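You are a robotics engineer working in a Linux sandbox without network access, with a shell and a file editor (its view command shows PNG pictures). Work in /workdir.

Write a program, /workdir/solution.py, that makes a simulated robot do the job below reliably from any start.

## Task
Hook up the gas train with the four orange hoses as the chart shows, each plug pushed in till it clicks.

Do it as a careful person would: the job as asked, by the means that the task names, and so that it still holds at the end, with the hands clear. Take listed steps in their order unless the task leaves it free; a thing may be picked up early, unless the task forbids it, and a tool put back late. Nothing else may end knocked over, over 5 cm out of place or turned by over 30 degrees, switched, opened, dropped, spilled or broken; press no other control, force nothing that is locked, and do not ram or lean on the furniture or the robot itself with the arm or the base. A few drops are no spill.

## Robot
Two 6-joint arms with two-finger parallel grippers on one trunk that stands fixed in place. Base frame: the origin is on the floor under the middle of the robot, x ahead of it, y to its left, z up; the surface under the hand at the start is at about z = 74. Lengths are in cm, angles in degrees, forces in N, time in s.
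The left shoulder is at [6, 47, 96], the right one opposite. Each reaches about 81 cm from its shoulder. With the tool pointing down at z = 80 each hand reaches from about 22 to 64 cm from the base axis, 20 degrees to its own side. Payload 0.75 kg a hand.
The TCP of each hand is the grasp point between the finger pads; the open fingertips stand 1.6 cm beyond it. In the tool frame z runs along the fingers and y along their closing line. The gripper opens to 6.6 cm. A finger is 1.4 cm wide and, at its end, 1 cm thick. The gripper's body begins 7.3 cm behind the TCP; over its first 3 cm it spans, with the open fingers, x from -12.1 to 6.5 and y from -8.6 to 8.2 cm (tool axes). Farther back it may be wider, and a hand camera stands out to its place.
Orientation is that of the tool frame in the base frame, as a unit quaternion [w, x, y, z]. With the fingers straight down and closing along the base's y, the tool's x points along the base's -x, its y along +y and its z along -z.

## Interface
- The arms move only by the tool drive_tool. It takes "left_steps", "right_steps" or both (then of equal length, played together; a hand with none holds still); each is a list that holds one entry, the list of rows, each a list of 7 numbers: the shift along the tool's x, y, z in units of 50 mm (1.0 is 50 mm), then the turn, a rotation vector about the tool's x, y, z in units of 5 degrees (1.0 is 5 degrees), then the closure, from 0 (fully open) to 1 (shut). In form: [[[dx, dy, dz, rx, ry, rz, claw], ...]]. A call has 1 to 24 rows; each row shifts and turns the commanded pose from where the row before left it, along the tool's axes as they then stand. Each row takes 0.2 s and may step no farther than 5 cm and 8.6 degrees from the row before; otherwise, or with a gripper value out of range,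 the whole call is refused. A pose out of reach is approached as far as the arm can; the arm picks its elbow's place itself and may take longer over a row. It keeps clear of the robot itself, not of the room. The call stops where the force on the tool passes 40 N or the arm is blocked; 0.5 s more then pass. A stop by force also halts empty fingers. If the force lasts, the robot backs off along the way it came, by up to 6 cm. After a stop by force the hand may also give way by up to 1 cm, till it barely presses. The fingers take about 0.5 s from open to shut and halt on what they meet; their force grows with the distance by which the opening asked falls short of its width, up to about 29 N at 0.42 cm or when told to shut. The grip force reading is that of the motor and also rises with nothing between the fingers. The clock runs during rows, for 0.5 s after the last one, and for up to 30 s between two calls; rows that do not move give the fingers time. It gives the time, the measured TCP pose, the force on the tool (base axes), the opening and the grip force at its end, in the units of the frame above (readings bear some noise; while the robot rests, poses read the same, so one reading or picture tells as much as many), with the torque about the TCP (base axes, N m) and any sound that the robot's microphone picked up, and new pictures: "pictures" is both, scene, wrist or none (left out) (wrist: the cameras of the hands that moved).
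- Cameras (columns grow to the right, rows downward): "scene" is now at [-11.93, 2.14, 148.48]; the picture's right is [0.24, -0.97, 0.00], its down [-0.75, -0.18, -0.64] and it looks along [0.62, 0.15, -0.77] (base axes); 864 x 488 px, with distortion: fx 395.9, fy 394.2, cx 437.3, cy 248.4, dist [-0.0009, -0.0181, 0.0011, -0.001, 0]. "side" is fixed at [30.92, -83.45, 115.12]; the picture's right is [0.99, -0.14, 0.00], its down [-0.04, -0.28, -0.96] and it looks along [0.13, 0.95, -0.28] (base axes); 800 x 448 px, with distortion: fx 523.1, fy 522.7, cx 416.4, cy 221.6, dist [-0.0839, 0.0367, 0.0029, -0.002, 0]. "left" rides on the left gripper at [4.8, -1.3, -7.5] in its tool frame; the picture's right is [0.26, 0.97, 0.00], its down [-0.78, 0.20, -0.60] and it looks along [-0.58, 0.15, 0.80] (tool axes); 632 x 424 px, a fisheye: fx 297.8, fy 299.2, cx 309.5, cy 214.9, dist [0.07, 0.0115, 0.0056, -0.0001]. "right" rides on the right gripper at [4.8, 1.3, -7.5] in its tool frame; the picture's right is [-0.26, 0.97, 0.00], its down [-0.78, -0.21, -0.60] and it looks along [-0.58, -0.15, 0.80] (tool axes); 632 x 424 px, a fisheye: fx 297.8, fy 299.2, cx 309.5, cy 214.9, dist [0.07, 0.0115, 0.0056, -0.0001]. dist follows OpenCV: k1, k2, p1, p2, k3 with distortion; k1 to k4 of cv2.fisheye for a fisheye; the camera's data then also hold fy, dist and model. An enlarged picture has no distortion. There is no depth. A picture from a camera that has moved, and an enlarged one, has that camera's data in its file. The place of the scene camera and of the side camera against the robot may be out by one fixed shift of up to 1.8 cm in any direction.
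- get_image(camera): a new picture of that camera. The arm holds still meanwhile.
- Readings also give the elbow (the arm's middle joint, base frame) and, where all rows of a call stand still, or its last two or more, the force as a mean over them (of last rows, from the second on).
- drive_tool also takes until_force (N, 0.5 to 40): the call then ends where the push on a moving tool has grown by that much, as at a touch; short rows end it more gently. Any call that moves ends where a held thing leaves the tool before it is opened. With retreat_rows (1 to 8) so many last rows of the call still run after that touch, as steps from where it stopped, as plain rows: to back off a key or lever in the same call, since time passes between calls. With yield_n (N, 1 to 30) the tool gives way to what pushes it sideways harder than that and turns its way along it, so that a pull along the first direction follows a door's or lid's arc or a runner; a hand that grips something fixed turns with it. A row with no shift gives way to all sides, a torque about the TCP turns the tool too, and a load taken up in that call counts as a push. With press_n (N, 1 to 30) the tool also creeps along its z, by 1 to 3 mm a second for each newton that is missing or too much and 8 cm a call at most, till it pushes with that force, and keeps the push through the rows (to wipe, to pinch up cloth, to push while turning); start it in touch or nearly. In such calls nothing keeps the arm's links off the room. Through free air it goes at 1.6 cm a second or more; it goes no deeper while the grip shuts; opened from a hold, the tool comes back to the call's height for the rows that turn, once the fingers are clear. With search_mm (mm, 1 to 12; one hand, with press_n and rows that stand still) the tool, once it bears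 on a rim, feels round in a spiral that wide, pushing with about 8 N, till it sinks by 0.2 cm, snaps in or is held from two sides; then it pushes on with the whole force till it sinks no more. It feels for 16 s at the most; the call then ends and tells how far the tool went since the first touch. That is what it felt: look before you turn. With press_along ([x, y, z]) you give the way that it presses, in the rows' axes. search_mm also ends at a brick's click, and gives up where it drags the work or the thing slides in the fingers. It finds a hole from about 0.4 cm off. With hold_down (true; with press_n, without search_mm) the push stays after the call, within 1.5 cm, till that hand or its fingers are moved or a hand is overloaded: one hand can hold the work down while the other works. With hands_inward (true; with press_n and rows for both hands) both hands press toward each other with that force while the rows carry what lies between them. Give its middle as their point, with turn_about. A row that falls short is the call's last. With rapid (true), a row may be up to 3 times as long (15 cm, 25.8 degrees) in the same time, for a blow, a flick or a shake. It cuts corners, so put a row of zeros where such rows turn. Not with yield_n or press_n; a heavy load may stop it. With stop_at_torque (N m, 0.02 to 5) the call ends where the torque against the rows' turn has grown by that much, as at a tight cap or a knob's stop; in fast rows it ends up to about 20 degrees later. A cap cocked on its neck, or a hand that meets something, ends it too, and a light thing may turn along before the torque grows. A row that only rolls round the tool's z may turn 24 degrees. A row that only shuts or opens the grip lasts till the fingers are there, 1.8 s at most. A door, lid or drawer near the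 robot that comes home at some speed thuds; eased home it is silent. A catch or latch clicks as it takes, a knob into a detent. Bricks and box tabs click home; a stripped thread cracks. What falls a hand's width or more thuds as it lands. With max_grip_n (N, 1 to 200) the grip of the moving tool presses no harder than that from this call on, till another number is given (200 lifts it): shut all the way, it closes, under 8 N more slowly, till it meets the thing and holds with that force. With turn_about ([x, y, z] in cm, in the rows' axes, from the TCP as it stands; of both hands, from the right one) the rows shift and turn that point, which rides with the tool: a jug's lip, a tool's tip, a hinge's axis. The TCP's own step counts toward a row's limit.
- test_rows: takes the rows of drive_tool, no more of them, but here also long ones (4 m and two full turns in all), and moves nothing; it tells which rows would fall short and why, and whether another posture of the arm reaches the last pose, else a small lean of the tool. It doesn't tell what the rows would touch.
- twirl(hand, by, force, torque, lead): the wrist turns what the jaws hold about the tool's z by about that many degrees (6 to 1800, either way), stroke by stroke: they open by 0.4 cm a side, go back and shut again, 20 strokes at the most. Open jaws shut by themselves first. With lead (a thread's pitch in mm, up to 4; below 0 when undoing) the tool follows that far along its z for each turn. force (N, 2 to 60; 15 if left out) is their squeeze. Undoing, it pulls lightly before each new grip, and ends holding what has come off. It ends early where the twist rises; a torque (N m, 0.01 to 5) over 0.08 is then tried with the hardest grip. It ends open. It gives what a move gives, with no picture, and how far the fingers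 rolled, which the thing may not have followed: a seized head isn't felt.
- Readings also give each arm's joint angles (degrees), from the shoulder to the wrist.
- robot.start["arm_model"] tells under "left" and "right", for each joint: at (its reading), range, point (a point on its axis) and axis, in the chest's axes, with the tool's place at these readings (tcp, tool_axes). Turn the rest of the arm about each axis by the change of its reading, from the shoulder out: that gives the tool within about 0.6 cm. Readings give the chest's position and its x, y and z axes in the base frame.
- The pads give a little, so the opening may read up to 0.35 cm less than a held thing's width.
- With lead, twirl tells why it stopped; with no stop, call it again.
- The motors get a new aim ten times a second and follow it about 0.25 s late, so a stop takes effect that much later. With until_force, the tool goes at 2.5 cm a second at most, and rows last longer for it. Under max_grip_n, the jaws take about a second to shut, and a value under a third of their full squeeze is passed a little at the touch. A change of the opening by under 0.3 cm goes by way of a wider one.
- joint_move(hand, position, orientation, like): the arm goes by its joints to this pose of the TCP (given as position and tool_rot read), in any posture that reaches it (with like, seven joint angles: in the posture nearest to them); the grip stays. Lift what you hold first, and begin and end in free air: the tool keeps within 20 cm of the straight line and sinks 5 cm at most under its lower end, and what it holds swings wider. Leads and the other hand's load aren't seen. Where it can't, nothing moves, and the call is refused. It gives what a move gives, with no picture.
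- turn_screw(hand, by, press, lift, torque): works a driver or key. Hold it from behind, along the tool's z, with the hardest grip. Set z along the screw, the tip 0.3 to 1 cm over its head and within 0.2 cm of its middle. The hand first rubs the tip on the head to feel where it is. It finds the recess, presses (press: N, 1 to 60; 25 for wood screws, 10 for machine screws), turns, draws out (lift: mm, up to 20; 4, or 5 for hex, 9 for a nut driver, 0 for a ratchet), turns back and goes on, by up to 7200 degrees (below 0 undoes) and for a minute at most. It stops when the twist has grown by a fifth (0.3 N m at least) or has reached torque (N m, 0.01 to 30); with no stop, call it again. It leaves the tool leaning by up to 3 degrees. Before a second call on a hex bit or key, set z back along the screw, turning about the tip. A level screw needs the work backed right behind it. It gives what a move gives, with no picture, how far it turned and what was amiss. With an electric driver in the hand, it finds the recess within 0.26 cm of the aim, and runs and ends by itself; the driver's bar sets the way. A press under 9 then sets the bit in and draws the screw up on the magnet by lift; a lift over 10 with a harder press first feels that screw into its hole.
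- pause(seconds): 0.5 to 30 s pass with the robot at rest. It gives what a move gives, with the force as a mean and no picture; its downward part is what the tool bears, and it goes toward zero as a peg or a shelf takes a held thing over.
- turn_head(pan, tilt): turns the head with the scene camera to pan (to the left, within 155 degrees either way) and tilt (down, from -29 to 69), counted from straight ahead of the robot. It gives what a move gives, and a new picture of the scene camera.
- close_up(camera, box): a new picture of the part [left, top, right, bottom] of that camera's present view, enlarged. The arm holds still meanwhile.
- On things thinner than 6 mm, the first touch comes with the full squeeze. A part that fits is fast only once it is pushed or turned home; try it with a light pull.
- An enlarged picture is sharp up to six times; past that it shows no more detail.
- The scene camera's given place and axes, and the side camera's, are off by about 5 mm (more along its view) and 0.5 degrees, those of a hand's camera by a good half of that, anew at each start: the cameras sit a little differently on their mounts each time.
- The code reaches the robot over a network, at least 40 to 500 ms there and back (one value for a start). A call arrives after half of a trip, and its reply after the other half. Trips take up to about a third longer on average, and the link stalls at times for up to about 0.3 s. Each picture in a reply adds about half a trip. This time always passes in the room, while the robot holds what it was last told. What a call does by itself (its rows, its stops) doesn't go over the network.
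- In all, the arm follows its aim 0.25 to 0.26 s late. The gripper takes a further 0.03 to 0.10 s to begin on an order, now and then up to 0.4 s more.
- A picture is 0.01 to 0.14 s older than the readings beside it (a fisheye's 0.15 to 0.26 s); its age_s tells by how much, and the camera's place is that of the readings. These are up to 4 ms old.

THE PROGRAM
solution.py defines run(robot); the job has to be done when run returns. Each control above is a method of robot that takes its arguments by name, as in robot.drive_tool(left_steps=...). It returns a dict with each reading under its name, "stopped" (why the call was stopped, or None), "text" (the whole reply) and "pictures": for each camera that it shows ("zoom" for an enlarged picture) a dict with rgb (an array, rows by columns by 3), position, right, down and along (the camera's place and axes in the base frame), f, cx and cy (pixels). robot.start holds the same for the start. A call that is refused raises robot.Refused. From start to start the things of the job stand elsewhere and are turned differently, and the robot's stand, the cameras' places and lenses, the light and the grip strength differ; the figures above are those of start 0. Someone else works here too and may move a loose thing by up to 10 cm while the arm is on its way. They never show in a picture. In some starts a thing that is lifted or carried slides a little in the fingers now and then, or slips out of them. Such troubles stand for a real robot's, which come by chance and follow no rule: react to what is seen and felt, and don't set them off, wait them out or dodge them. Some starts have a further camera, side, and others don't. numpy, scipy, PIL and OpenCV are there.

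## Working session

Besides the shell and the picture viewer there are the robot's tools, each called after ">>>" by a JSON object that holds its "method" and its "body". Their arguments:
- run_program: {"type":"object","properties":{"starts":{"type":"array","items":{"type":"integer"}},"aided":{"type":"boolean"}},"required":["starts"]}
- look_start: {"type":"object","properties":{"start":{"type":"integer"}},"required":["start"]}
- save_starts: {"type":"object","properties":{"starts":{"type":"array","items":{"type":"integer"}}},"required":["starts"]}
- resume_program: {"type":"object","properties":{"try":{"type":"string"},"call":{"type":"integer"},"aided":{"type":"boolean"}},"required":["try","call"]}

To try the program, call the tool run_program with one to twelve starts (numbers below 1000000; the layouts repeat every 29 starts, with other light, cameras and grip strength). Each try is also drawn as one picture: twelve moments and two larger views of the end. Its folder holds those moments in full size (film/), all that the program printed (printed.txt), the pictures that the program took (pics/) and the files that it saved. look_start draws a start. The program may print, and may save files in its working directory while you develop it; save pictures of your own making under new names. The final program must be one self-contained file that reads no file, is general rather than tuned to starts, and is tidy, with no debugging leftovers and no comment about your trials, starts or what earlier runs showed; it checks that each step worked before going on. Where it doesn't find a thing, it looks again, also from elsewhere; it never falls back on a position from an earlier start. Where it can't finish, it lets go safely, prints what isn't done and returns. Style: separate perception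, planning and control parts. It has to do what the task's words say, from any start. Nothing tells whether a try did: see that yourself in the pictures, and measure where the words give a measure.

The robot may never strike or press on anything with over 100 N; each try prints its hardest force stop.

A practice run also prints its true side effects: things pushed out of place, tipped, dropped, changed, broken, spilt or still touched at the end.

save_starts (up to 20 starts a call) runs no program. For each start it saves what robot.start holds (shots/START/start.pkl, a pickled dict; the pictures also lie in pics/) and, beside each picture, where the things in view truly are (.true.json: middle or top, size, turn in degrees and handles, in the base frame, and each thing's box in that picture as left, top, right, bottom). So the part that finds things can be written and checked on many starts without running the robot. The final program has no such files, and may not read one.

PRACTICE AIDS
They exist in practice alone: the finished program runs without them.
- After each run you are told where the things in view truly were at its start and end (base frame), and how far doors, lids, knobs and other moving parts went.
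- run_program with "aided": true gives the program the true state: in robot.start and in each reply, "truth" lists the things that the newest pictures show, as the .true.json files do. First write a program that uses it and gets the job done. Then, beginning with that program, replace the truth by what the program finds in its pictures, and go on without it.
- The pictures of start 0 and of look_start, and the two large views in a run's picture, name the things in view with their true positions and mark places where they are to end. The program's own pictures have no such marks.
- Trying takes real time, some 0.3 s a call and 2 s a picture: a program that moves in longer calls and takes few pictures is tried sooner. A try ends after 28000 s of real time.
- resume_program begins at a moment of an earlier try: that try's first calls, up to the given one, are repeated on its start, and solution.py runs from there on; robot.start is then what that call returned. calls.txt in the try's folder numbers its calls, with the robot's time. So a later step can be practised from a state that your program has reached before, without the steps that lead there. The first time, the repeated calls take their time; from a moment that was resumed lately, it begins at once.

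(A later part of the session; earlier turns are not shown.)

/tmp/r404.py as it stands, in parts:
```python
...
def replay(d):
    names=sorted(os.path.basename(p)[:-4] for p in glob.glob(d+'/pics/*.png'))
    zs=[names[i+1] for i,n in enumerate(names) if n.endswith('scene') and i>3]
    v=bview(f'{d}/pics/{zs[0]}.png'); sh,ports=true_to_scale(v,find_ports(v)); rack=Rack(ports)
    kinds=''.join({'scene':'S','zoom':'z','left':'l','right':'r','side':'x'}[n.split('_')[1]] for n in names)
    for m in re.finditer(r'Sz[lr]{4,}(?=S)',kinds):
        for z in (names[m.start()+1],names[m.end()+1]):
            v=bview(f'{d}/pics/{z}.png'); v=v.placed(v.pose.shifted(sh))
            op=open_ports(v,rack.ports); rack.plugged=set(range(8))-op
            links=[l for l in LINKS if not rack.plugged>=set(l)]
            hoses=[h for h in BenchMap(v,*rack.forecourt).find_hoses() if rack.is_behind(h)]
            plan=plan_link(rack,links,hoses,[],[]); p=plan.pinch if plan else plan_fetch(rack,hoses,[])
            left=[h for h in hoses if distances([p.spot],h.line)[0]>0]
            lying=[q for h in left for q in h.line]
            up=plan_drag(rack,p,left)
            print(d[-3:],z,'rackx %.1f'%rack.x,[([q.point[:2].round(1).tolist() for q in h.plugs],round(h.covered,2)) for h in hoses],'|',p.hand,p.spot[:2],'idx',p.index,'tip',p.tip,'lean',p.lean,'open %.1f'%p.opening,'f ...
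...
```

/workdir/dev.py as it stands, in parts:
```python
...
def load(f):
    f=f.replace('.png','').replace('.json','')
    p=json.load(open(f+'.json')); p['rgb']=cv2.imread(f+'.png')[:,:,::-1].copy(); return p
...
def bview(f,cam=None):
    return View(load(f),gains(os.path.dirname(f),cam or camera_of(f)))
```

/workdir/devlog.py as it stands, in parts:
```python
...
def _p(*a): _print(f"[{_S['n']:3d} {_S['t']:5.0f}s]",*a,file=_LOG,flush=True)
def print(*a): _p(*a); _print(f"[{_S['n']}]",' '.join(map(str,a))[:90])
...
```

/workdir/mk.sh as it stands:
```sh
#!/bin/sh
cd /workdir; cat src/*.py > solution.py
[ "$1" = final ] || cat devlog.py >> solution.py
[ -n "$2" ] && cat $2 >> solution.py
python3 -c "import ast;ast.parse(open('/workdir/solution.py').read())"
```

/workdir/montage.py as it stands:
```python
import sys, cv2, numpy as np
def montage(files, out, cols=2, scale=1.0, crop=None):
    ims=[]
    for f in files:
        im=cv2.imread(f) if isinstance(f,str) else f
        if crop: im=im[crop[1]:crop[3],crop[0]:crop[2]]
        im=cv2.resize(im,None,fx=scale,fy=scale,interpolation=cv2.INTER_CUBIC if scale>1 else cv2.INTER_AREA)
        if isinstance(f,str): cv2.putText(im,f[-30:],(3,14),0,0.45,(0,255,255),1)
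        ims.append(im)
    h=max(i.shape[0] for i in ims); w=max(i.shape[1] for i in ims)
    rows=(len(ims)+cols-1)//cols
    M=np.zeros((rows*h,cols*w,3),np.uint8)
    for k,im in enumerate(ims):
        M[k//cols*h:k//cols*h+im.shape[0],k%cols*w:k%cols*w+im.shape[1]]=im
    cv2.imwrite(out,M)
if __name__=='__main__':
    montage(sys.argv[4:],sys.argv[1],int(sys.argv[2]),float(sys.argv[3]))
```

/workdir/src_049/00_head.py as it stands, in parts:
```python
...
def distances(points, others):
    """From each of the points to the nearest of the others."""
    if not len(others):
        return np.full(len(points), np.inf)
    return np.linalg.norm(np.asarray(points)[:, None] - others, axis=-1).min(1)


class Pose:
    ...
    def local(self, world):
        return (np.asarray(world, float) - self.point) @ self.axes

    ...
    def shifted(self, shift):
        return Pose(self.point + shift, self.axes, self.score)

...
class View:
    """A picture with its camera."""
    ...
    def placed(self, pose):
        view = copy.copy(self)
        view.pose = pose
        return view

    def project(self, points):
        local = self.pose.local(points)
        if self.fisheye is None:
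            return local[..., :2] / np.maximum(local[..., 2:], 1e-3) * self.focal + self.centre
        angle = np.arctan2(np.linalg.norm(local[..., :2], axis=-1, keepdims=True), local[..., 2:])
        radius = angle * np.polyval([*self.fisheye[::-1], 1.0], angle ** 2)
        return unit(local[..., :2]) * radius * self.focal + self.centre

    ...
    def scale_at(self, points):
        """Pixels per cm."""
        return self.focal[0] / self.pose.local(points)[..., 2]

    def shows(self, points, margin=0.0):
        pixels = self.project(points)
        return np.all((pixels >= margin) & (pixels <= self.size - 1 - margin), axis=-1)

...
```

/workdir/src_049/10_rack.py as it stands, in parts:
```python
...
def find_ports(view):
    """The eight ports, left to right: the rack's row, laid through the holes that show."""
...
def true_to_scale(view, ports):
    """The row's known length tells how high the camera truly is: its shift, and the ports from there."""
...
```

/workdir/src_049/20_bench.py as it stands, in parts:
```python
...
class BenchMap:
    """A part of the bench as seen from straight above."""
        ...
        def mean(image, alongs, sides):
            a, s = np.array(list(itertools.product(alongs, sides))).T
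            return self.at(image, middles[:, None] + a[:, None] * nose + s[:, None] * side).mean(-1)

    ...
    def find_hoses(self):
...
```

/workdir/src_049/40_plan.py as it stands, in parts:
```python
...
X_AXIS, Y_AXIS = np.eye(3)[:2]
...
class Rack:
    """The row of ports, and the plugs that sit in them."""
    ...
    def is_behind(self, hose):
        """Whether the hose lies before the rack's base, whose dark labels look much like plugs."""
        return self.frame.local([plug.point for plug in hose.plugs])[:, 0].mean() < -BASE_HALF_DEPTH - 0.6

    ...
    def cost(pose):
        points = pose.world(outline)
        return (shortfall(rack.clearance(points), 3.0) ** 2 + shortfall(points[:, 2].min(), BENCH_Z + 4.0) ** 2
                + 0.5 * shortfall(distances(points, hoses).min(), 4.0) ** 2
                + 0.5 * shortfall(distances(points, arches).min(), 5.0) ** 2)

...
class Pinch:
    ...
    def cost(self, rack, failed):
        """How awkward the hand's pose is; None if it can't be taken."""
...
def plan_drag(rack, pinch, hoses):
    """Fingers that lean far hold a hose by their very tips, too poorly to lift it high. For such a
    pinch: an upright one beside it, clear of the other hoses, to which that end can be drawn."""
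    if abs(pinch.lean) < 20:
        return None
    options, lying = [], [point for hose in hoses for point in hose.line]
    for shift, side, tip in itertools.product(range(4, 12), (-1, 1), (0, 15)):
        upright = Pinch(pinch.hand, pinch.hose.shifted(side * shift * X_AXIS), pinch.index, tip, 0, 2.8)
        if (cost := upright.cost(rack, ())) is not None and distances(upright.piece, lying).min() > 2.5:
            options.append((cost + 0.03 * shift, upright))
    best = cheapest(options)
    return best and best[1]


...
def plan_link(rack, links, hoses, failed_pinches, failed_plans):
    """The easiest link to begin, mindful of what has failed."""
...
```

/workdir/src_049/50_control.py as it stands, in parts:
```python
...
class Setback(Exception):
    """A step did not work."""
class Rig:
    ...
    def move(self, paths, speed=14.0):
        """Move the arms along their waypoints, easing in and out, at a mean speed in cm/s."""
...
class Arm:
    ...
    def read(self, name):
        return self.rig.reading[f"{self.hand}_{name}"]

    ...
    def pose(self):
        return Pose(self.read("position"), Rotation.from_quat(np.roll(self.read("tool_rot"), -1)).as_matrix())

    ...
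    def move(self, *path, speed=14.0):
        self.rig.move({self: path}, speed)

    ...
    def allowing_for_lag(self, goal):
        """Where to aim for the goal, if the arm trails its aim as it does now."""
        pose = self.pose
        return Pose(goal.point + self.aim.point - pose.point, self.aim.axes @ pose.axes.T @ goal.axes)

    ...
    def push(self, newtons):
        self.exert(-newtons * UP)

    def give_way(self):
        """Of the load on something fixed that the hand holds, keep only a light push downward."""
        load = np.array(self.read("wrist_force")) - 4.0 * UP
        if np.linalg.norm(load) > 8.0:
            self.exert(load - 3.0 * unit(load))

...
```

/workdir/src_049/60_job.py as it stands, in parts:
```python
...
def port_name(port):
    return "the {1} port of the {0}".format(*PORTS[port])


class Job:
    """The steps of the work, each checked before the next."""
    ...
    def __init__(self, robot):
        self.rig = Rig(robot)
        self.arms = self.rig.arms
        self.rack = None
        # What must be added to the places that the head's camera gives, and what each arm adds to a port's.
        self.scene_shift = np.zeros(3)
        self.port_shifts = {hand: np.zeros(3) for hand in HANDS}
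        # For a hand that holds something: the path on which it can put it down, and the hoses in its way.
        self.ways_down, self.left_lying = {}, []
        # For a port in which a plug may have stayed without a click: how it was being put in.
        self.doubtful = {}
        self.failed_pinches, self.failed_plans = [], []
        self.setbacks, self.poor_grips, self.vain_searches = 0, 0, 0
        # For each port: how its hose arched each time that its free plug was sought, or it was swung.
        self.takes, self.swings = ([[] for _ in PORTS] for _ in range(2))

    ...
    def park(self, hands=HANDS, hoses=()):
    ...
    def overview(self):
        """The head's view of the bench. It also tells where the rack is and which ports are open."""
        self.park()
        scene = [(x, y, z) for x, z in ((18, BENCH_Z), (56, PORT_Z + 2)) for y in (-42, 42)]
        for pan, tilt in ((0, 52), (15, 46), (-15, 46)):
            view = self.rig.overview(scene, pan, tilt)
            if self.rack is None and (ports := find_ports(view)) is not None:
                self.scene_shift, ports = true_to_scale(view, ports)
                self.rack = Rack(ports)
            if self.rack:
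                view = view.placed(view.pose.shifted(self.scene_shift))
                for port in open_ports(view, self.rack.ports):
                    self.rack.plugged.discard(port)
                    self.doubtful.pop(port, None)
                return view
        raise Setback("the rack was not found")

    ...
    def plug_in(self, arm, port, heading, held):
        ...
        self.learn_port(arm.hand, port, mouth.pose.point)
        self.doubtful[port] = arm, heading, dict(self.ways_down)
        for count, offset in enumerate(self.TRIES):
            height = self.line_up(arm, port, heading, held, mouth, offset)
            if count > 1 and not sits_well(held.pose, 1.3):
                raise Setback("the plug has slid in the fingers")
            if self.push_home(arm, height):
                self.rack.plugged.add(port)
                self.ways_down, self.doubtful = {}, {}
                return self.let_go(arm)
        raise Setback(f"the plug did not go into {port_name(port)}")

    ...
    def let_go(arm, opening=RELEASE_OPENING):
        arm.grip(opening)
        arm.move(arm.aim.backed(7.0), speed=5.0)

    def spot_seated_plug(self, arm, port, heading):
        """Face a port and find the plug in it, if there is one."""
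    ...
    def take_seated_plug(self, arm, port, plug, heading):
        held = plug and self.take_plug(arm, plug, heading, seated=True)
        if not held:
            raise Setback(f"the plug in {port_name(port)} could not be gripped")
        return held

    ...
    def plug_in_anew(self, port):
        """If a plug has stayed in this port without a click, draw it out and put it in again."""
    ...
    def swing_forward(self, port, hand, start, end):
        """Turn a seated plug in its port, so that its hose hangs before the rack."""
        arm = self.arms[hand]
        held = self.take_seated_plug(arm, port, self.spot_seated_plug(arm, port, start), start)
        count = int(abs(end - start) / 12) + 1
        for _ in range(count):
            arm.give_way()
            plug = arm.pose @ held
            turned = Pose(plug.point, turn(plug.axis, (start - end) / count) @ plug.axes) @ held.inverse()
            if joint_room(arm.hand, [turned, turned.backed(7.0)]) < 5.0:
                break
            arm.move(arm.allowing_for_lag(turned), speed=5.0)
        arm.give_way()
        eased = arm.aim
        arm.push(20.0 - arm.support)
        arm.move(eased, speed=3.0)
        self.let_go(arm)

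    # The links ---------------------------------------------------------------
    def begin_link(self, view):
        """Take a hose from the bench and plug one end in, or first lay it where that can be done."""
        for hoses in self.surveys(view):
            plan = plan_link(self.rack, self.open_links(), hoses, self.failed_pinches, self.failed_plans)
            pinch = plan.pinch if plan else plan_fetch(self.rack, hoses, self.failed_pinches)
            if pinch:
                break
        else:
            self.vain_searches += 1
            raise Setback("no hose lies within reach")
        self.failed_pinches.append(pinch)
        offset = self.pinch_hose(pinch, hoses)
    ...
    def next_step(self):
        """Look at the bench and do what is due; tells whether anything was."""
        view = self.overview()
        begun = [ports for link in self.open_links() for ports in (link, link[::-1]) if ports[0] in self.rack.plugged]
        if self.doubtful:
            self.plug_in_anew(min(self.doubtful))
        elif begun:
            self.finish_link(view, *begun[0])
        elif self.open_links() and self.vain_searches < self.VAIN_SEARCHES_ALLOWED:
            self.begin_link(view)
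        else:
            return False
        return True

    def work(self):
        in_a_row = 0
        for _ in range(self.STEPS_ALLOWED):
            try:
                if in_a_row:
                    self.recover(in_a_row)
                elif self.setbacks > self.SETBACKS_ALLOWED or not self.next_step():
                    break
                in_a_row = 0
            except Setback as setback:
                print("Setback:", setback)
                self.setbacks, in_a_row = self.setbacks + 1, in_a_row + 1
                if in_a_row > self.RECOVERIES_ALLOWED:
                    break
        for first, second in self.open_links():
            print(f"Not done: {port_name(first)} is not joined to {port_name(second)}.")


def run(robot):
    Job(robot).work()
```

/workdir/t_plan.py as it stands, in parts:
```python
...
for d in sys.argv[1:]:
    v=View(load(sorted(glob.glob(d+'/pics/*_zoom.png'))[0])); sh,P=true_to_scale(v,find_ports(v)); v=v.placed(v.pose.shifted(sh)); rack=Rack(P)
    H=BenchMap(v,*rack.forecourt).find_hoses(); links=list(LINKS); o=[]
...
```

View /workdir/runs/049_start400/film.png

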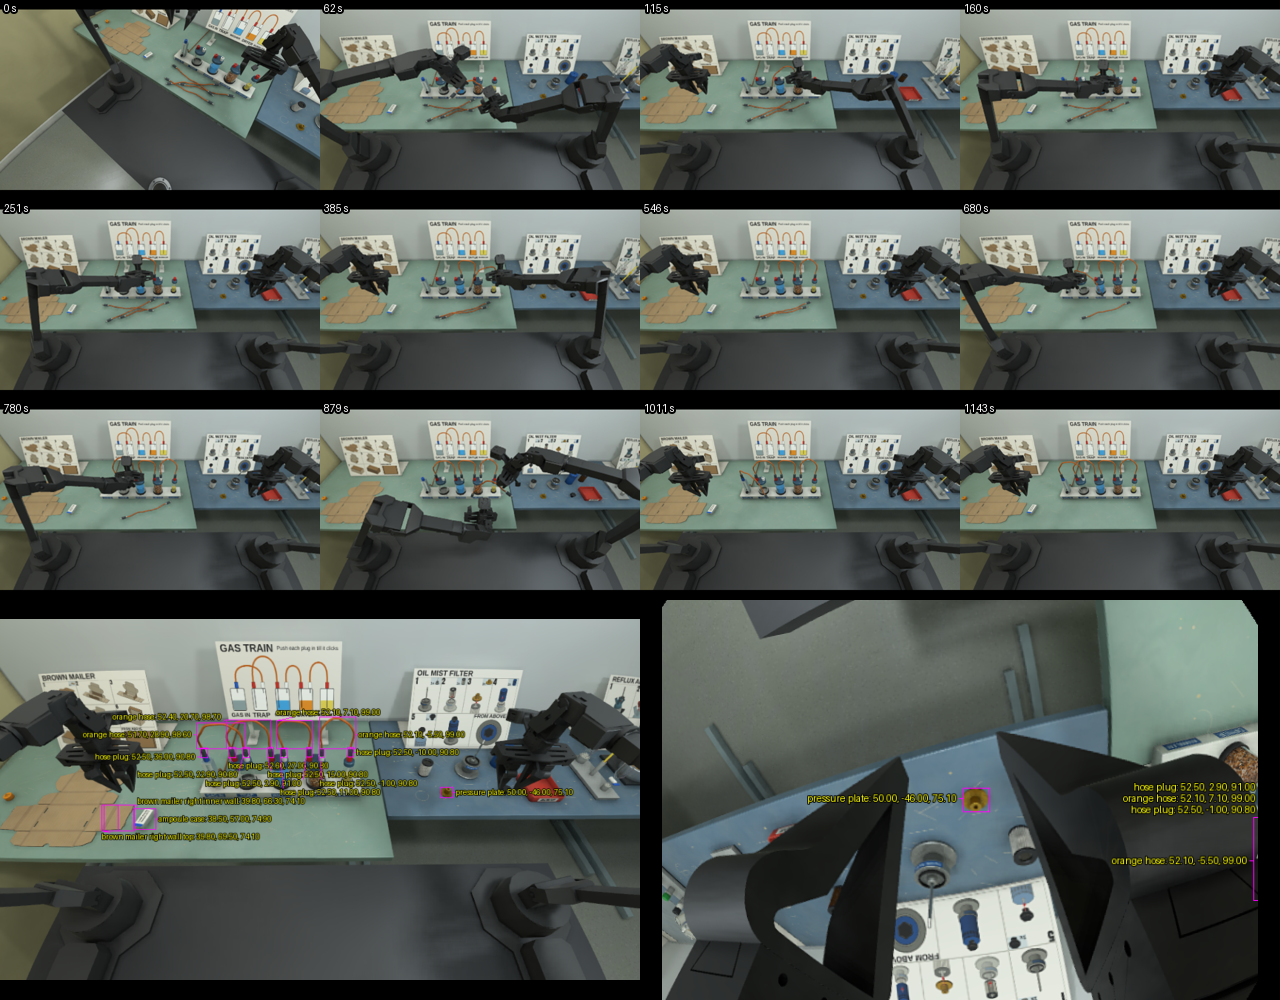

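```bash
cd /workdir && cat > /tmp/p400.py <<'E'
exec(open('/workdir/dev.py').read())
d='/workdir/runs/049_start400/pics/'
P=np.array([52.5,3.0,89.8]); tiles=[]
for f in sorted(glob.glob(d+'*_zoom.png')):
    v=View(load(f))
    if v.pose.point[2]>135 or int(os.path.basename(f)[:3])<60: continue
    if v.pose.local(P)[2]>3 and v.shows(P[None],30)[0] and v.scale_at(P)>15:
        c=v.project(P); r=int(3.2*v.scale_at(P))
        im=cv2.getRectSubPix(v.rgb[:,:,::-1].copy(),(2*r,2*r),tuple(map(float,c))); im=cv2.resize(im,(300,300),interpolation=cv2.INTER_CUBIC)
        im=(255*(im/255.)**0.7).astype(np.uint8)
        cv2.putText(im,os.path.basename(f)[:3],(4,18),0,0.6,(0,255,255),2); tiles.append(im)
print(len(tiles)); tiles=tiles[:25]
while len(tiles)%5: tiles.append(np.zeros_like(tiles[0]))
cv2.imwrite('/workdir/v/p400.png',np.vstack([np.hstack(tiles[i:i+5]) for i in range(0,len(tiles),5)]))
E
python3 /tmp/p400.py; grep -h -B4 -A3 "heard: .*\(snap\|click\)" runs/046_start342/log.txt | cut -c1-170 | head -40; echo; grep -l "pop" runs/0[234]*/log.txt | tr '\n' ' '
```

```text
28
[ 51   120s]     r [52.49  2.65 92.12] F[-1 -3  6] w1.37 q[ 55  45  66 -64  34  79] 
[ 52   121s]     r [52.51  2.65 92.09] F[1 0 8] w1.37 q[ 55  45  66 -65  34  80] 
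[ 53   122s]     r [52.53  2.66 91.97] F[ 1  1 11] w1.37 q[ 55  45  66 -65  34  80] 
[ 54   124s]     r [52.54  2.66 91.92] F[ 3  4 12] w1.37 q[ 55  45  66 -64  34  80] 
[ 55   124s]     r [52.53  2.62 91.56] F[ 2  2 13] w1.37 q[ 55  45  66 -64  34  80] ['heard: snap']
[ 56   126s]     r [52.53  2.62 91.55] F[ 7  8 15] w1.37 q[ 55  45  66 -64  34  80] 
[ 57   128s]     r [52.55  2.63 91.56] F[-4 -5  3] w1.37 q[ 55  46  65 -64  34  79] 
[ 58   130s]     r [52.51  2.63 91.53] F[-2 -2 -1] w2.65 q[ 55  46  65 -63  34  79] 
--
[ 94   207s]     l [51.96 10.77 92.41] F[-3  3  6] w1.53 q[ 52  32  88 -74  46 101] 
[ 95   208s]     l [52.   10.8  92.35] F[-1  1  8] w1.53 q[ 52  32  88 -74  46 101] 
[ 96   209s]     l [51.98 10.81 92.27] F[1 0 9] w1.53 q[ 52  32  88 -74  46 101] 
[ 97   210s]     l [51.97 10.81 92.23] F[ 1  0 12] w1.53 q[ 52  32  88 -74  46 101] 
[ 98   211s]     l [51.89 10.84 91.76] F[ 2 -2 10] w1.51 q[ 52  33  88 -74  46 101] ['heard: snap']
[ 99   212s]     l [51.89 10.82 91.75] F[ 3 -1 15] w1.51 q[ 52  33  88 -74  45 101] 
[100   214s]     l [51.89 10.82 91.77] F[-4  6  1] w1.51 q[ 52  33  88 -73  46 100] 
[101   216s]     l [51.87 10.83 91.74] F[0 1 0] w2.71 q[ 52  33  88 -73  46 100] 
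--
[161   347s]     r [ 52.71 -10.31  92.36] F[-1  0  6] w1.59 q[ 50  31  89 -73  39  96] 
[162   348s]     r [ 52.7  -10.34  92.32] F[1 2 7] w1.59 q[ 50  31  89 -73  39  97] 
[163   349s]     r [ 52.71 -10.32  92.19] F[ 0 -1  9] w1.59 q[ 50  32  89 -73  39  96] 
[164   350s]     r [ 52.71 -10.32  92.12] F[ 2  2 11] w1.59 q[ 50  32  89 -73  39  96] 
[165   351s]     r [ 52.65 -10.31  91.72] F[ 3  4 11] w1.59 q[ 50  32  89 -73  38  96] ['heard: snap']
[166   352s]     r [ 52.64 -10.32  91.7 ] F[ 1  0 14] w1.59 q[ 50  32  89 -72  38  96] 
[167   354s]     r [ 52.66 -10.31  91.7 ] F[-8 -6  4] w1.59 q[ 50  32  89 -72  39  96] 
[168   356s]     r [ 52.65 -10.31  91.69] F[-1  0  0] w2.66 q[ 50  32  89 -72  39  96] 
--
[225   487s]     r [52.42 -1.35 92.49] F[-2 -3  4] w1.57 q[ 54  40  74 -68  36  85] 
[226   488s]     r [52.43 -1.34 92.41] F[-2 -2  7] w1.56 q[ 54  40  74 -67  36  85] 
[227   490s]     r [52.42 -1.36 92.34] F[-1 -2  8] w1.56 q[ 54  40  74 -67  36  85] 
[228   490s]     r [52.42 -1.35 92.22] F[-4 -4 12] w1.56 q[ 54  40  74 -67  36  85] 
[229   492s]     r [52.46 -1.33 91.87] F[-1  0 12] w1.56 q[ 54  41  74 -67  36  85] ['heard: snap']
[230   493s]     r [52.47 -1.34 91.85] F[ 1  2 15] w1.56 q[ 54  40  74 -67  36  85] 
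[231   495s]     r [52.5  -1.32 91.86] F[-7 -6  2] w1.56 q[ 54  41  73 -67  36  85] 
[232   497s]     r [52.44 -1.3  91.79] F[-1  0 -1] w2.67 q[ 54  41  73 -67  36  84] 
--
[294   642s]     l [51.85 26.8  92.39] F[2 0 6] w1.61 q[ 38  17 116 -96  38 121] 
[295   643s]     l [51.84 26.82 92.29] F[2 0 7] w1.61 q[ 38  17 116 -96  37 121] 
[296   644s]     l [51.82 26.8  92.25] F[ 2  2 10] w1.61 q[ 38  17 116 -96  37 121] 
[297   645s]     l [51.78 26.82 92.14] F[ 3  1 12] w1.61 q[ 38  17 116 -95  37 121] 

runs/032_start13/log.txt runs/032_start15/log.txt runs/032_start16/log.txt runs/035_start25/log.txt runs/040_start245/log.txt runs/043_start323/log.txt 
```

View /workdir/v/p400.png

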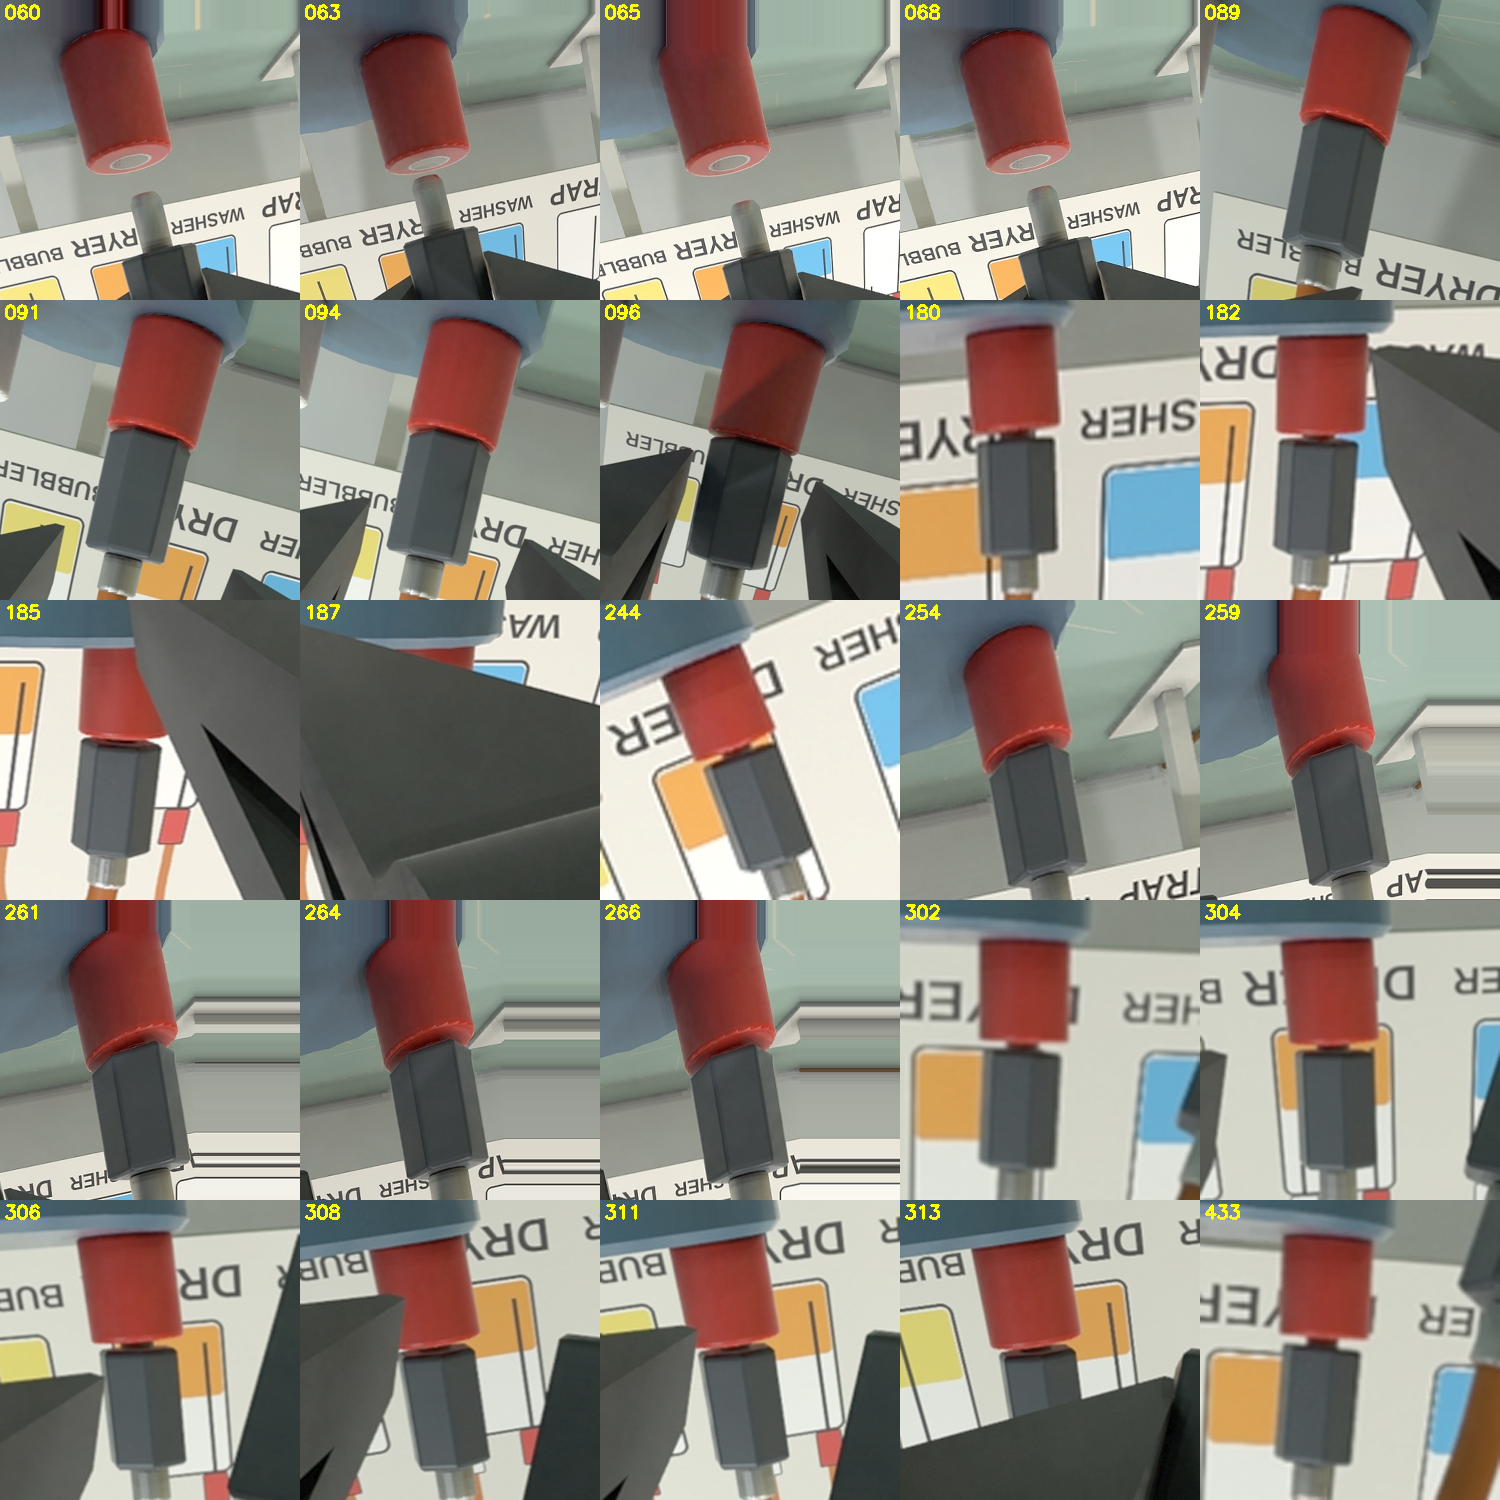

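```bash
cd /workdir && cat ed.py | head -20; python3 - <<'E'
def sub(f,a,b):
    s=open(f).read(); assert s.count(a)==1,(a,s.count(a)); open(f,'w').write(s.replace(a,b))
J='src/60_job.py'
sub(J,'''        self.doubtful = {}
        self.failed_pinches''','''        self.doubtful = {}
        # For a plug that was turned and not yet pressed down again: the hands and headings left to try.
        self.loosened = {}
        self.failed_pinches''')
sub(J,'''                    self.doubtful.pop(port, None)
''','''                    self.doubtful.pop(port, None)
                    self.loosened.pop(port, None)
''')
sub(J,'''        count = int(abs(end - start) / 12) + 1
''','''        self.loosened[port] = [(hand, heading) for heading in ((start + end) / 2, start, end)]
        count = int(abs(end - start) / 12) + 1
''')
sub(J,'''            arm.move(arm.allowing_for_lag(turned), speed=5.0)
        arm.give_way()
        eased = arm.aim
        arm.push(20.0 - arm.support)
        arm.move(eased, speed=3.0)
        self.let_go(arm)
''','''            arm.move(arm.allowing_for_lag(turned), speed=5.0)
        self.press_down(arm, port)

    def press_down(self, arm, port):
        """Press the seated plug that the hand holds fully home, and leave it."""
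        arm.give_way()
        eased = arm.aim
        arm.push(20.0 - arm.support)
        arm.move(eased, speed=3.0)
        self.let_go(arm)
        del self.loosened[port]

    def reseat(self, port):
        """A turn that was broken off may have lifted the plug a little: take it again and press it down."""
        hand, heading = self.loosened[port].pop(0)
        arm = self.arms[hand]
        self.take_seated_plug(arm, port, self.spot_seated_plug(arm, port, heading), heading)
        self.press_down(arm, port)
''')
sub(J,'''        if self.doubtful:
            self.plug_in_anew(min(self.doubtful))
''','''        loosened = [port for port, tries in self.loosened.items() if tries]
        if self.doubtful:
            self.plug_in_anew(min(self.doubtful))
        elif loosened:
            self.reseat(loosened[0])
''')
sub(J,'''is not joined to {port_name(second)}.")
''','''is not joined to {port_name(second)}.")
        for port in self.loosened:
            print(f"Not done: the plug in {port_name(port)} may not be fully home.")
''')
sub(J,'''                self.ways_down, self.doubtful = {}, {}
''','''                self.ways_down, self.doubtful = {}, {}
                self.loosened.pop(port, None)
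''')
P='src/40_plan.py'
sub(P,'''    pinch: an upright one beside it, clear of the other hoses, to which that end can be drawn."""''',
'''    pinch: an upright one beside it to which that end can be drawn, clear of the other hoses even if
    it springs back some way."""''')
sub(P,'''itertools.product(range(4, 12), (-1, 1), (0, 15)):''','''itertools.product(range(4, 15), (-1, 1), (0, 15)):''')
sub(P,'''        if (cost := upright.cost(rack, ())) is not None and distances(upright.piece, lying).min() > 2.5:
''','''        places = np.concatenate([upright.piece - side * short * X_AXIS for short in (0.0, 2.5)])
        if (cost := upright.cost(rack, ())) is not None and distances(places, lying).min() > 2.5:
''')
E
sed -i 's/sh,ports=true_to_scale(v,find_ports(v)); rack=Rack(ports)/sh,ports=true_to_scale(v,find_ports(v)); dx=(min((47.5,52.5),key=lambda x:abs(x-ports[:,0].mean()))-ports[:,0].mean())*X_AXIS; sh=sh+dx; rack=Rack(ports+dx)/' /tmp/r404.py; python3 /tmp/r404.py | cut -c1-230
```

```text
def sub(f,a,b):
    f='/workdir/'+f; s=open(f).read(); assert s.count(a)==1,(f,a,s.count(a)); open(f,'w').write(s.replace(a,b))
def between(f,a,b,new):
    f='/workdir/'+f; s=open(f).read(); i=s.index(a); j=s.index(b,i) if b else len(s); open(f,'w').write(s[:i]+new+s[j:])
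402 387_zoom rackx 47.5 [([[38.6, 32.2], [39.5, 1.7]], 0.04)] | right [39.15  5.5 ] idx 3 tip 0 lean -26 open 2.5 free inf drag (array([33.15,  5.5 ]), 15, np.float64(inf))
402 412_zoom rackx 47.5 [([[36.9, 30.9], [32.4, 0.9]], 0.04)] | right [31.95  6.68] idx 7 tip 15 lean 0 open 2.8 free inf drag None
403 481_zoom rackx 52.5 [([[44.0, 25.1], [43.1, -5.4]], 0.08)] | right [43.08 -1.54] idx 3 tip 15 lean -13 open 2.8 free inf drag None
403 504_zoom rackx 52.5 [([[36.6, -6.2], [42.9, 23.6]], 0.05)] | right [36.67 -0.75] idx 7 tip 0 lean 0 open 2.8 free inf drag None
404 228_zoom rackx 52.5 [([[35.5, 24.7], [43.5, -4.7]], 0.07), ([[36.5, 28.8], [36.5, -1.7]], 1.0)] | right [42.6   0.07] idx 5 tip 30 lean -13 open 2.8 free 6.1 drag None
404 251_zoom rackx 52.5 [([[35.1, 25.8], [34.8, -4.7]], 0.05), ([[36.5, 28.9], [36.5, -1.7]], 0.07)] | right [34.54  1.18] idx 7 tip 0 lean -8 open 1.9 free 1.9 drag None
404 251_zoom rackx 52.5 [([[35.1, 25.8], [34.8, -4.7]], 0.05), ([[36.5, 28.9], [36.5, -1.7]], 0.07)] | right [34.54  1.18] idx 7 tip 0 lean -8 open 1.9 free 1.9 drag None
404 281_zoom rackx 52.5 [([[34.9, -2.7], [36.5, 27.8]], 0.04)] | right [34.94  1.77] idx 5 tip 0 lean -8 open 2.8 free inf drag None
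405 390_zoom rackx 52.5 [([[44.9, -19.7], [40.1, 10.6]], 0.06)] | right [ 44.11 -15.3 ] idx 5 tip 0 lean -13 open 2.8 free inf drag None
405 413_zoom rackx 52.5 [([[40.8, -20.0], [40.6, 10.7]], 0.04)] | right [ 40.4  -14.55] idx 7 tip 0 lean 0 open 2.8 free inf drag None
406 338_zoom rackx 52.5 [([[45.4, 15.7], [45.1, -15.0]], 0.1)] | left [45.62  5.25] idx 17 tip 0 lean 13 open 1.9 free inf drag None
406 361_zoom rackx 52.5 [([[45.5, 15.7], [45.1, -14.9]], 0.11)] | left [45.97  5.29] idx 17 tip 0 lean 8 open 1.9 free inf drag None
406 361_zoom rackx 52.5 [([[45.5, 15.7], [45.1, -14.9]], 0.11)] | left [45.97  5.29] idx 17 tip 0 lean 8 open 1.9 free inf drag None
406 382_zoom rackx 52.5 [([[45.8, 16.1], [45.1, -14.6]], 0.12)] | left [45.51  4.68] idx 19 tip 0 lean 20 open 1.9 free inf drag (array([40.51,  4.68]), 0, np.float64(inf))
408 408_zoom rackx 47.5 [([[41.0, -30.1], [38.8, 0.4]], 0.07)] | left [38.92 -3.47] idx 3 tip 15 lean 20 open 2.8 free inf drag (array([28.92, -3.47]), 0, np.float64(inf))
408 430_zoom rackx 47.5 [([[40.9, -29.5], [39.3, 1.0]], 0.09)] | left [39.15 -3.84] idx 5 tip 15 lean 20 open 2.5 free inf drag (array([29.15, -3.84]), 0, np.float64(inf))
408 430_zoom rackx 47.5 [([[40.9, -29.5], [39.3, 1.0]], 0.09)] | left [39.15 -3.84] idx 5 tip 15 lean 20 open 2.5 free inf drag (array([29.15, -3.84]), 0, np.float64(inf))
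408 452_zoom rackx 47.5 [([[29.5, 2.0], [38.7, -27.1]], 0.06)] | left [30.58 -3.31] idx 7 tip 0 lean 8 open 2.8 free inf drag None
409 437_zoom rackx 52.5 [([[45.2, 27.4], [43.3, -3.1]], 0.08)] | right [43.42  0.72] idx 3 tip 15 lean -20 open 2.8 free inf drag (array([33.42,  0.72]), 0, np.float64(inf))
409 459_zoom rackx 52.5 [([[44.0, 26.0], [34.1, -3.0]], 0.05)] | right [34.92  0.9 ] idx 3 tip 0 lean -8 open 2.8 free inf drag None
410 320_zoom rackx 52.5 [([[44.9, 25.8], [44.1, -4.9]], 0.04)] | right [43.93 -0.83] idx 3 tip 15 lean -20 open 2.8 free inf drag (array([35.93, -0.83]), 0, np.float64(inf))
410 343_zoom rackx 52.5 [([[44.3, 24.6], [37.8, -5.5]], 0.04)] | right [38.23 -0.4 ] idx 5 tip 0 lean -8 open 2.8 free inf drag None
```

```bash
cd /workdir && cat > /tmp/r404b.py <<'E'
exec(open('/workdir/dev.py').read())
d='/workdir/runs/049_start404/pics/'
v=bview(d+'003_zoom.png'); sh,ports=true_to_scale(v,find_ports(v)); dx=(52.5-ports[:,0].mean())*X_AXIS; rack=Rack(ports+dx); rack.plugged={4,5,6,7}
v=bview(d+'228_zoom.png'); v=v.placed(v.pose.shifted(sh+dx))
hoses=[h for h in BenchMap(v,*rack.forecourt).find_hoses() if rack.is_behind(h)]
p=plan_link(rack,[(0,2),(1,3)],hoses,[],[]).pinch; p.lean=-20
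left=[h for h in hoses if distances([p.spot],h.line)[0]>0]
t=time.time(); u=plan_drag(rack,p,left); print(p.spot,u and (u.spot,u.tip),time.time()-t)
E
python3 /tmp/r404b.py
cat > x_reseat.py <<'E'

# ---- forced test: break off the first turn, lift the plug a little, then stop after the re-seating ----
_pd=Job.press_down; _F={'n':0}
def _press(self,arm,port):
    _F['n']+=1
    if _F['n']==1:
        arm.give_way(); arm.push(-9.0-arm.support)
        raise Setback('forced break')
    _p('== press_down',port); _pd(self,arm,port); _F['done']=1
Job.press_down=_press
_ns=Job.next_step
def _next(self):
    if _F.get('done') or len(self.rack.plugged if self.rack else ())>=3: self.park(); print('loosened',self.loosened); return False
    return _ns(self)
Job.next_step=_next
E
./mk.sh dev x_reseat.py; awk 'length>120' src/*.py
```

```text
[42.6   0.07 74.37] (array([30.6 ,  0.07, 74.37]), 0) 0.08314800262451172
```

>>> {"method": "run_program", "body": {"starts": [400,407,411], "aided": true}}

```text
start 400: the program ran to its end; ended at 451 s after 213 calls; force stops 0; side effects: none; picture: runs/050_start400/film.png
truly, at the start (base frame, cm): orange hose middle [37.1, 18.2, 75.0]; hose plug middle [27.7, 30.5, 74.8], turned -141.0 degrees; hose plug middle [46.0, 5.5, 74.8], turned -147.0 degrees; orange hose middle [39.7, 20.9, 74.5]; hose plug middle [42.1, 36.2, 74.8], turned 171.0 degrees; hose plug middle [37.7, 5.6, 74.9], turned 173.0 degrees; orange hose middle [38.4, 9.1, 74.4]; hose plug middle [32.6, 23.4, 74.7], turned -158.0 degrees; hose plug middle [44.0, -5.4, 74.7], turned -160.0 degrees; orange hose middle [30.9, 18.0, 74.4]; hose plug middle [30.0, 33.5, 74.8], turned -177.0 degrees; hose plug middle [31.9, 2.5, 74.7], turned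 -176.0 degrees; ampoule case middle [38.5, 57.0, 74.9], turned -10.0 degrees
truly, at the end (base frame, cm): orange hose middle [36.0, 11.5, 75.3]; hose plug middle [32.5, 26.7, 75.0], turned -177.0 degrees; hose plug middle [40.1, -3.5, 74.8], turned -165.0 degrees; orange hose middle [49.4, -2.3, 92.7]; hose plug middle [46.6, 4.6, 81.1], turned 48.0 degrees; hose plug middle [52.5, -10.0, 90.8], turned -10.0 degrees; orange hose middle [38.1, 8.5, 74.4]; hose plug middle [32.4, 22.9, 74.8], turned -158.0 degrees; hose plug middle [43.8, -5.9, 74.7], turned -159.0 degrees; orange hose middle [51.7, 6.6, 98.7]; hose plug middle [52.5, 2.9, 90.9], turned -178.0 degrees; hose plug middle [52.4, 11.0, 90.8], turned -115.0 degrees; ampoule case middle [38.5, 57.0, 74.9], turned -10.0 degrees; pressure plate middle [50.0, -46.0, 75.1], turned -90.0 degrees; brown mailer right inner wall middle [39.8, 66.3, 74.1], turned to 0.0 degrees (shut 90.0, open 0.0); brown mailer right wall top middle [39.8, 69.5, 74.1], turned to 0.0 degrees (shut 90.0, open 0.0)
truly, parts that move: brown mailer right inner wall turns from 90 (shut) to 0 (open) degrees: 0 at the start, 0 to 0 on the way, 0 at the end; brown mailer right wall top turns from 90 (shut) to 0 (open) degrees: 0 at the start, 0 to 0 on the way, 0 at the end; brown mailer right front ear turns from 90 (shut) to 0 (open) degrees: -0 at the start, -0 to -0 on the way, -0 at the end
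[76] Setback: forced break
[87] Setback: the plug in the red port of the dryer could not be gripped
[98] Setback: the plug in the red port of the dryer could not be gripped
[109] Setback: the plug in the red port of the dryer could not be gripped
[213] loosened {5: []}
[213] Not done: the blue port of the gas in is not joined to the white port of the trap.
[213] Not done: the red port of the trap is not joined to the red port of the washer.
[213] Not done: the white port of the dryer is not joined to the red port of the bubbler.
[213] Not done: the plug in the red port of the dryer may not be fully home.

start 407: the program ran to its end; ended at 204 s after 99 calls; force stops 0; side effects: none; picture: runs/050_start407/film.png
truly, at the start (base frame, cm): orange hose middle [43.3, 5.5, 74.4]; hose plug middle [43.1, 20.9, 74.7], turned -178.0 degrees; hose plug middle [42.9, -10.0, 74.7], turned 178.0 degrees; orange hose middle [36.3, 6.2, 74.9]; hose plug middle [36.9, 21.6, 74.7], turned -1.0 degrees; hose plug middle [34.1, -9.1, 74.7], turned -10.0 degrees; orange hose middle [38.9, -7.3, 74.8]; hose plug middle [34.6, 7.6, 74.8], turned 21.0 degrees; hose plug middle [42.9, -22.3, 74.8], turned 16.0 degrees; orange hose middle [36.7, -7.4, 74.8]; hose plug middle [42.4, 6.8, 74.8], turned -14.0 degrees; hose plug middle [27.8, -19.9, 74.7], turned -40.0 degrees; ampoule case middle [38.5, 47.0, 74.9], turned -10.0 degrees
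truly, at the end (base frame, cm): orange hose middle [43.3, 5.5, 74.4]; hose plug middle [43.1, 20.9, 74.7], turned -178.0 degrees; hose plug middle [42.9, -10.0, 74.7], turned 178.0 degrees; orange hose middle [46.3, -1.4, 92.8]; hose plug middle [40.9, 3.6, 81.2], turned 78.0 degrees; hose plug middle [52.5, -7.0, 90.8], turned 13.0 degrees; orange hose middle [39.0, -7.3, 74.9]; hose plug middle [34.6, 7.6, 74.7], turned 16.0 degrees; hose plug middle [43.0, -22.3, 74.8], turned 16.0 degrees; orange hose middle [36.7, -7.4, 74.8]; hose plug middle [42.4, 6.8, 74.8], turned -15.0 degrees; hose plug middle [28.0, -20.1, 74.7], turned -38.0 degrees; ampoule case middle [38.5, 47.0, 74.9], turned -10.0 degrees; brown mailer right inner wall middle [39.8, 56.3, 74.1], turned to 0.0 degrees (shut 90.0, open 0.0); brown mailer right wall top middle [39.8, 59.5, 74.1], turned to 0.0 degrees (shut 90.0, open 0.0); brown mailer right front ear middle [31.6, 63.6, 74.1], turned to -0.0 degrees (shut 90.0, open 0.0)
truly, parts that move: brown mailer right inner wall turns from 90 (shut) to 0 (open) degrees: 0 at the start, 0 to 0 on the way, 0 at the end; brown mailer right wall top turns from 90 (shut) to 0 (open) degrees: 0 at the start, 0 to 0 on the way, 0 at the end; brown mailer right front ear turns from 90 (shut) to 0 (open) degrees: -0 at the start, -0 to -0 on the way, -0 at the end
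[77] Setback: forced break
[99] loosened {}
[99] Not done: the blue port of the gas in is not joined to the white port of the trap.
[99] Not done: the red port of the trap is not joined to the red port of the washer.
[99] Not done: the white port of the washer is not joined to the red port of the dryer.
[99] Not done: the white port of the dryer is not joined to the red port of the bubbler.

start 411: the program ran to its end; ended at 329 s after 161 calls; force stops 0; side effects: none; picture: runs/050_start411/film.png
truly, at the start (base frame, cm): orange hose middle [38.9, -1.9, 74.4]; hose plug middle [38.0, 13.5, 74.7], turned -177.0 degrees; hose plug middle [39.7, -17.4, 74.7], turned -177.0 degrees; orange hose middle [35.5, -12.4, 74.4]; hose plug middle [35.1, 3.1, 74.7], turned -178.0 degrees; hose plug middle [36.1, -27.9, 74.7], turned -178.0 degrees; orange hose middle [26.8, -0.1, 74.4]; hose plug middle [23.7, 15.1, 74.7], turned -171.0 degrees; hose plug middle [31.4, -14.9, 74.7], turned -160.0 degrees; orange hose middle [29.6, -20.3, 74.4]; hose plug middle [24.9, -5.5, 74.7], turned -163.0 degrees; hose plug middle [34.7, -34.9, 74.7], turned -161.0 degrees; ampoule case middle [33.5, 37.0, 74.9], turned -10.0 degrees
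truly, at the end (base frame, cm): orange hose middle [38.9, -1.9, 74.4]; hose plug middle [38.0, 13.5, 74.7], turned -177.0 degrees; hose plug middle [39.7, -17.4, 74.7], turned -177.0 degrees; orange hose middle [46.9, 9.7, 98.7]; hose plug middle [47.5, 16.0, 90.8], turned 82.0 degrees; hose plug middle [47.5, 3.0, 90.8], turned -21.0 degrees; orange hose middle [27.3, 0.0, 74.4]; hose plug middle [23.6, 15.1, 74.7], turned -168.0 degrees; hose plug middle [31.4, -15.0, 74.7], turned -165.0 degrees; orange hose middle [39.8, -12.4, 92.8]; hose plug middle [47.4, -9.0, 90.8], turned -112.0 degrees; hose plug middle [33.1, -15.1, 81.1], turned -27.0 degrees; ampoule case middle [33.5, 37.0, 74.9], turned -10.0 degrees; brown mailer right inner wall middle [34.8, 46.3, 74.1], turned to 0.0 degrees (shut 90.0, open 0.0); brown mailer right wall top middle [34.8, 49.5, 74.1], turned to 0.0 degrees (shut 90.0, open 0.0); brown mailer right front ear middle [26.6, 53.6, 74.1], turned to -0.0 degrees (shut 90.0, open 0.0)
truly, parts that move: brown mailer right inner wall turns from 90 (shut) to 0 (open) degrees: 0 at the start, 0 to 0 on the way, 0 at the end; brown mailer right wall top turns from 90 (shut) to 0 (open) degrees: 0 at the start, 0 to 0 on the way, 0 at the end; brown mailer right front ear turns from 90 (shut) to 0 (open) degrees: -0 at the start, -0 to -0 on the way, -0 at the end; brown mailer right outer wall turns from 90 (shut) to 0 (open) degrees: -0 at the start, -0 to -0 on the way, -0 at the end
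[30] The hanging plug was missed.
[161] loosened {}
[161] Not done: the red port of the trap is not joined to the red port of the washer.
[161] Not done: the white port of the washer is not joined to the red port of the dryer.
[161] Not done: the white port of the dryer is not joined to the red port of the bubbler.
```

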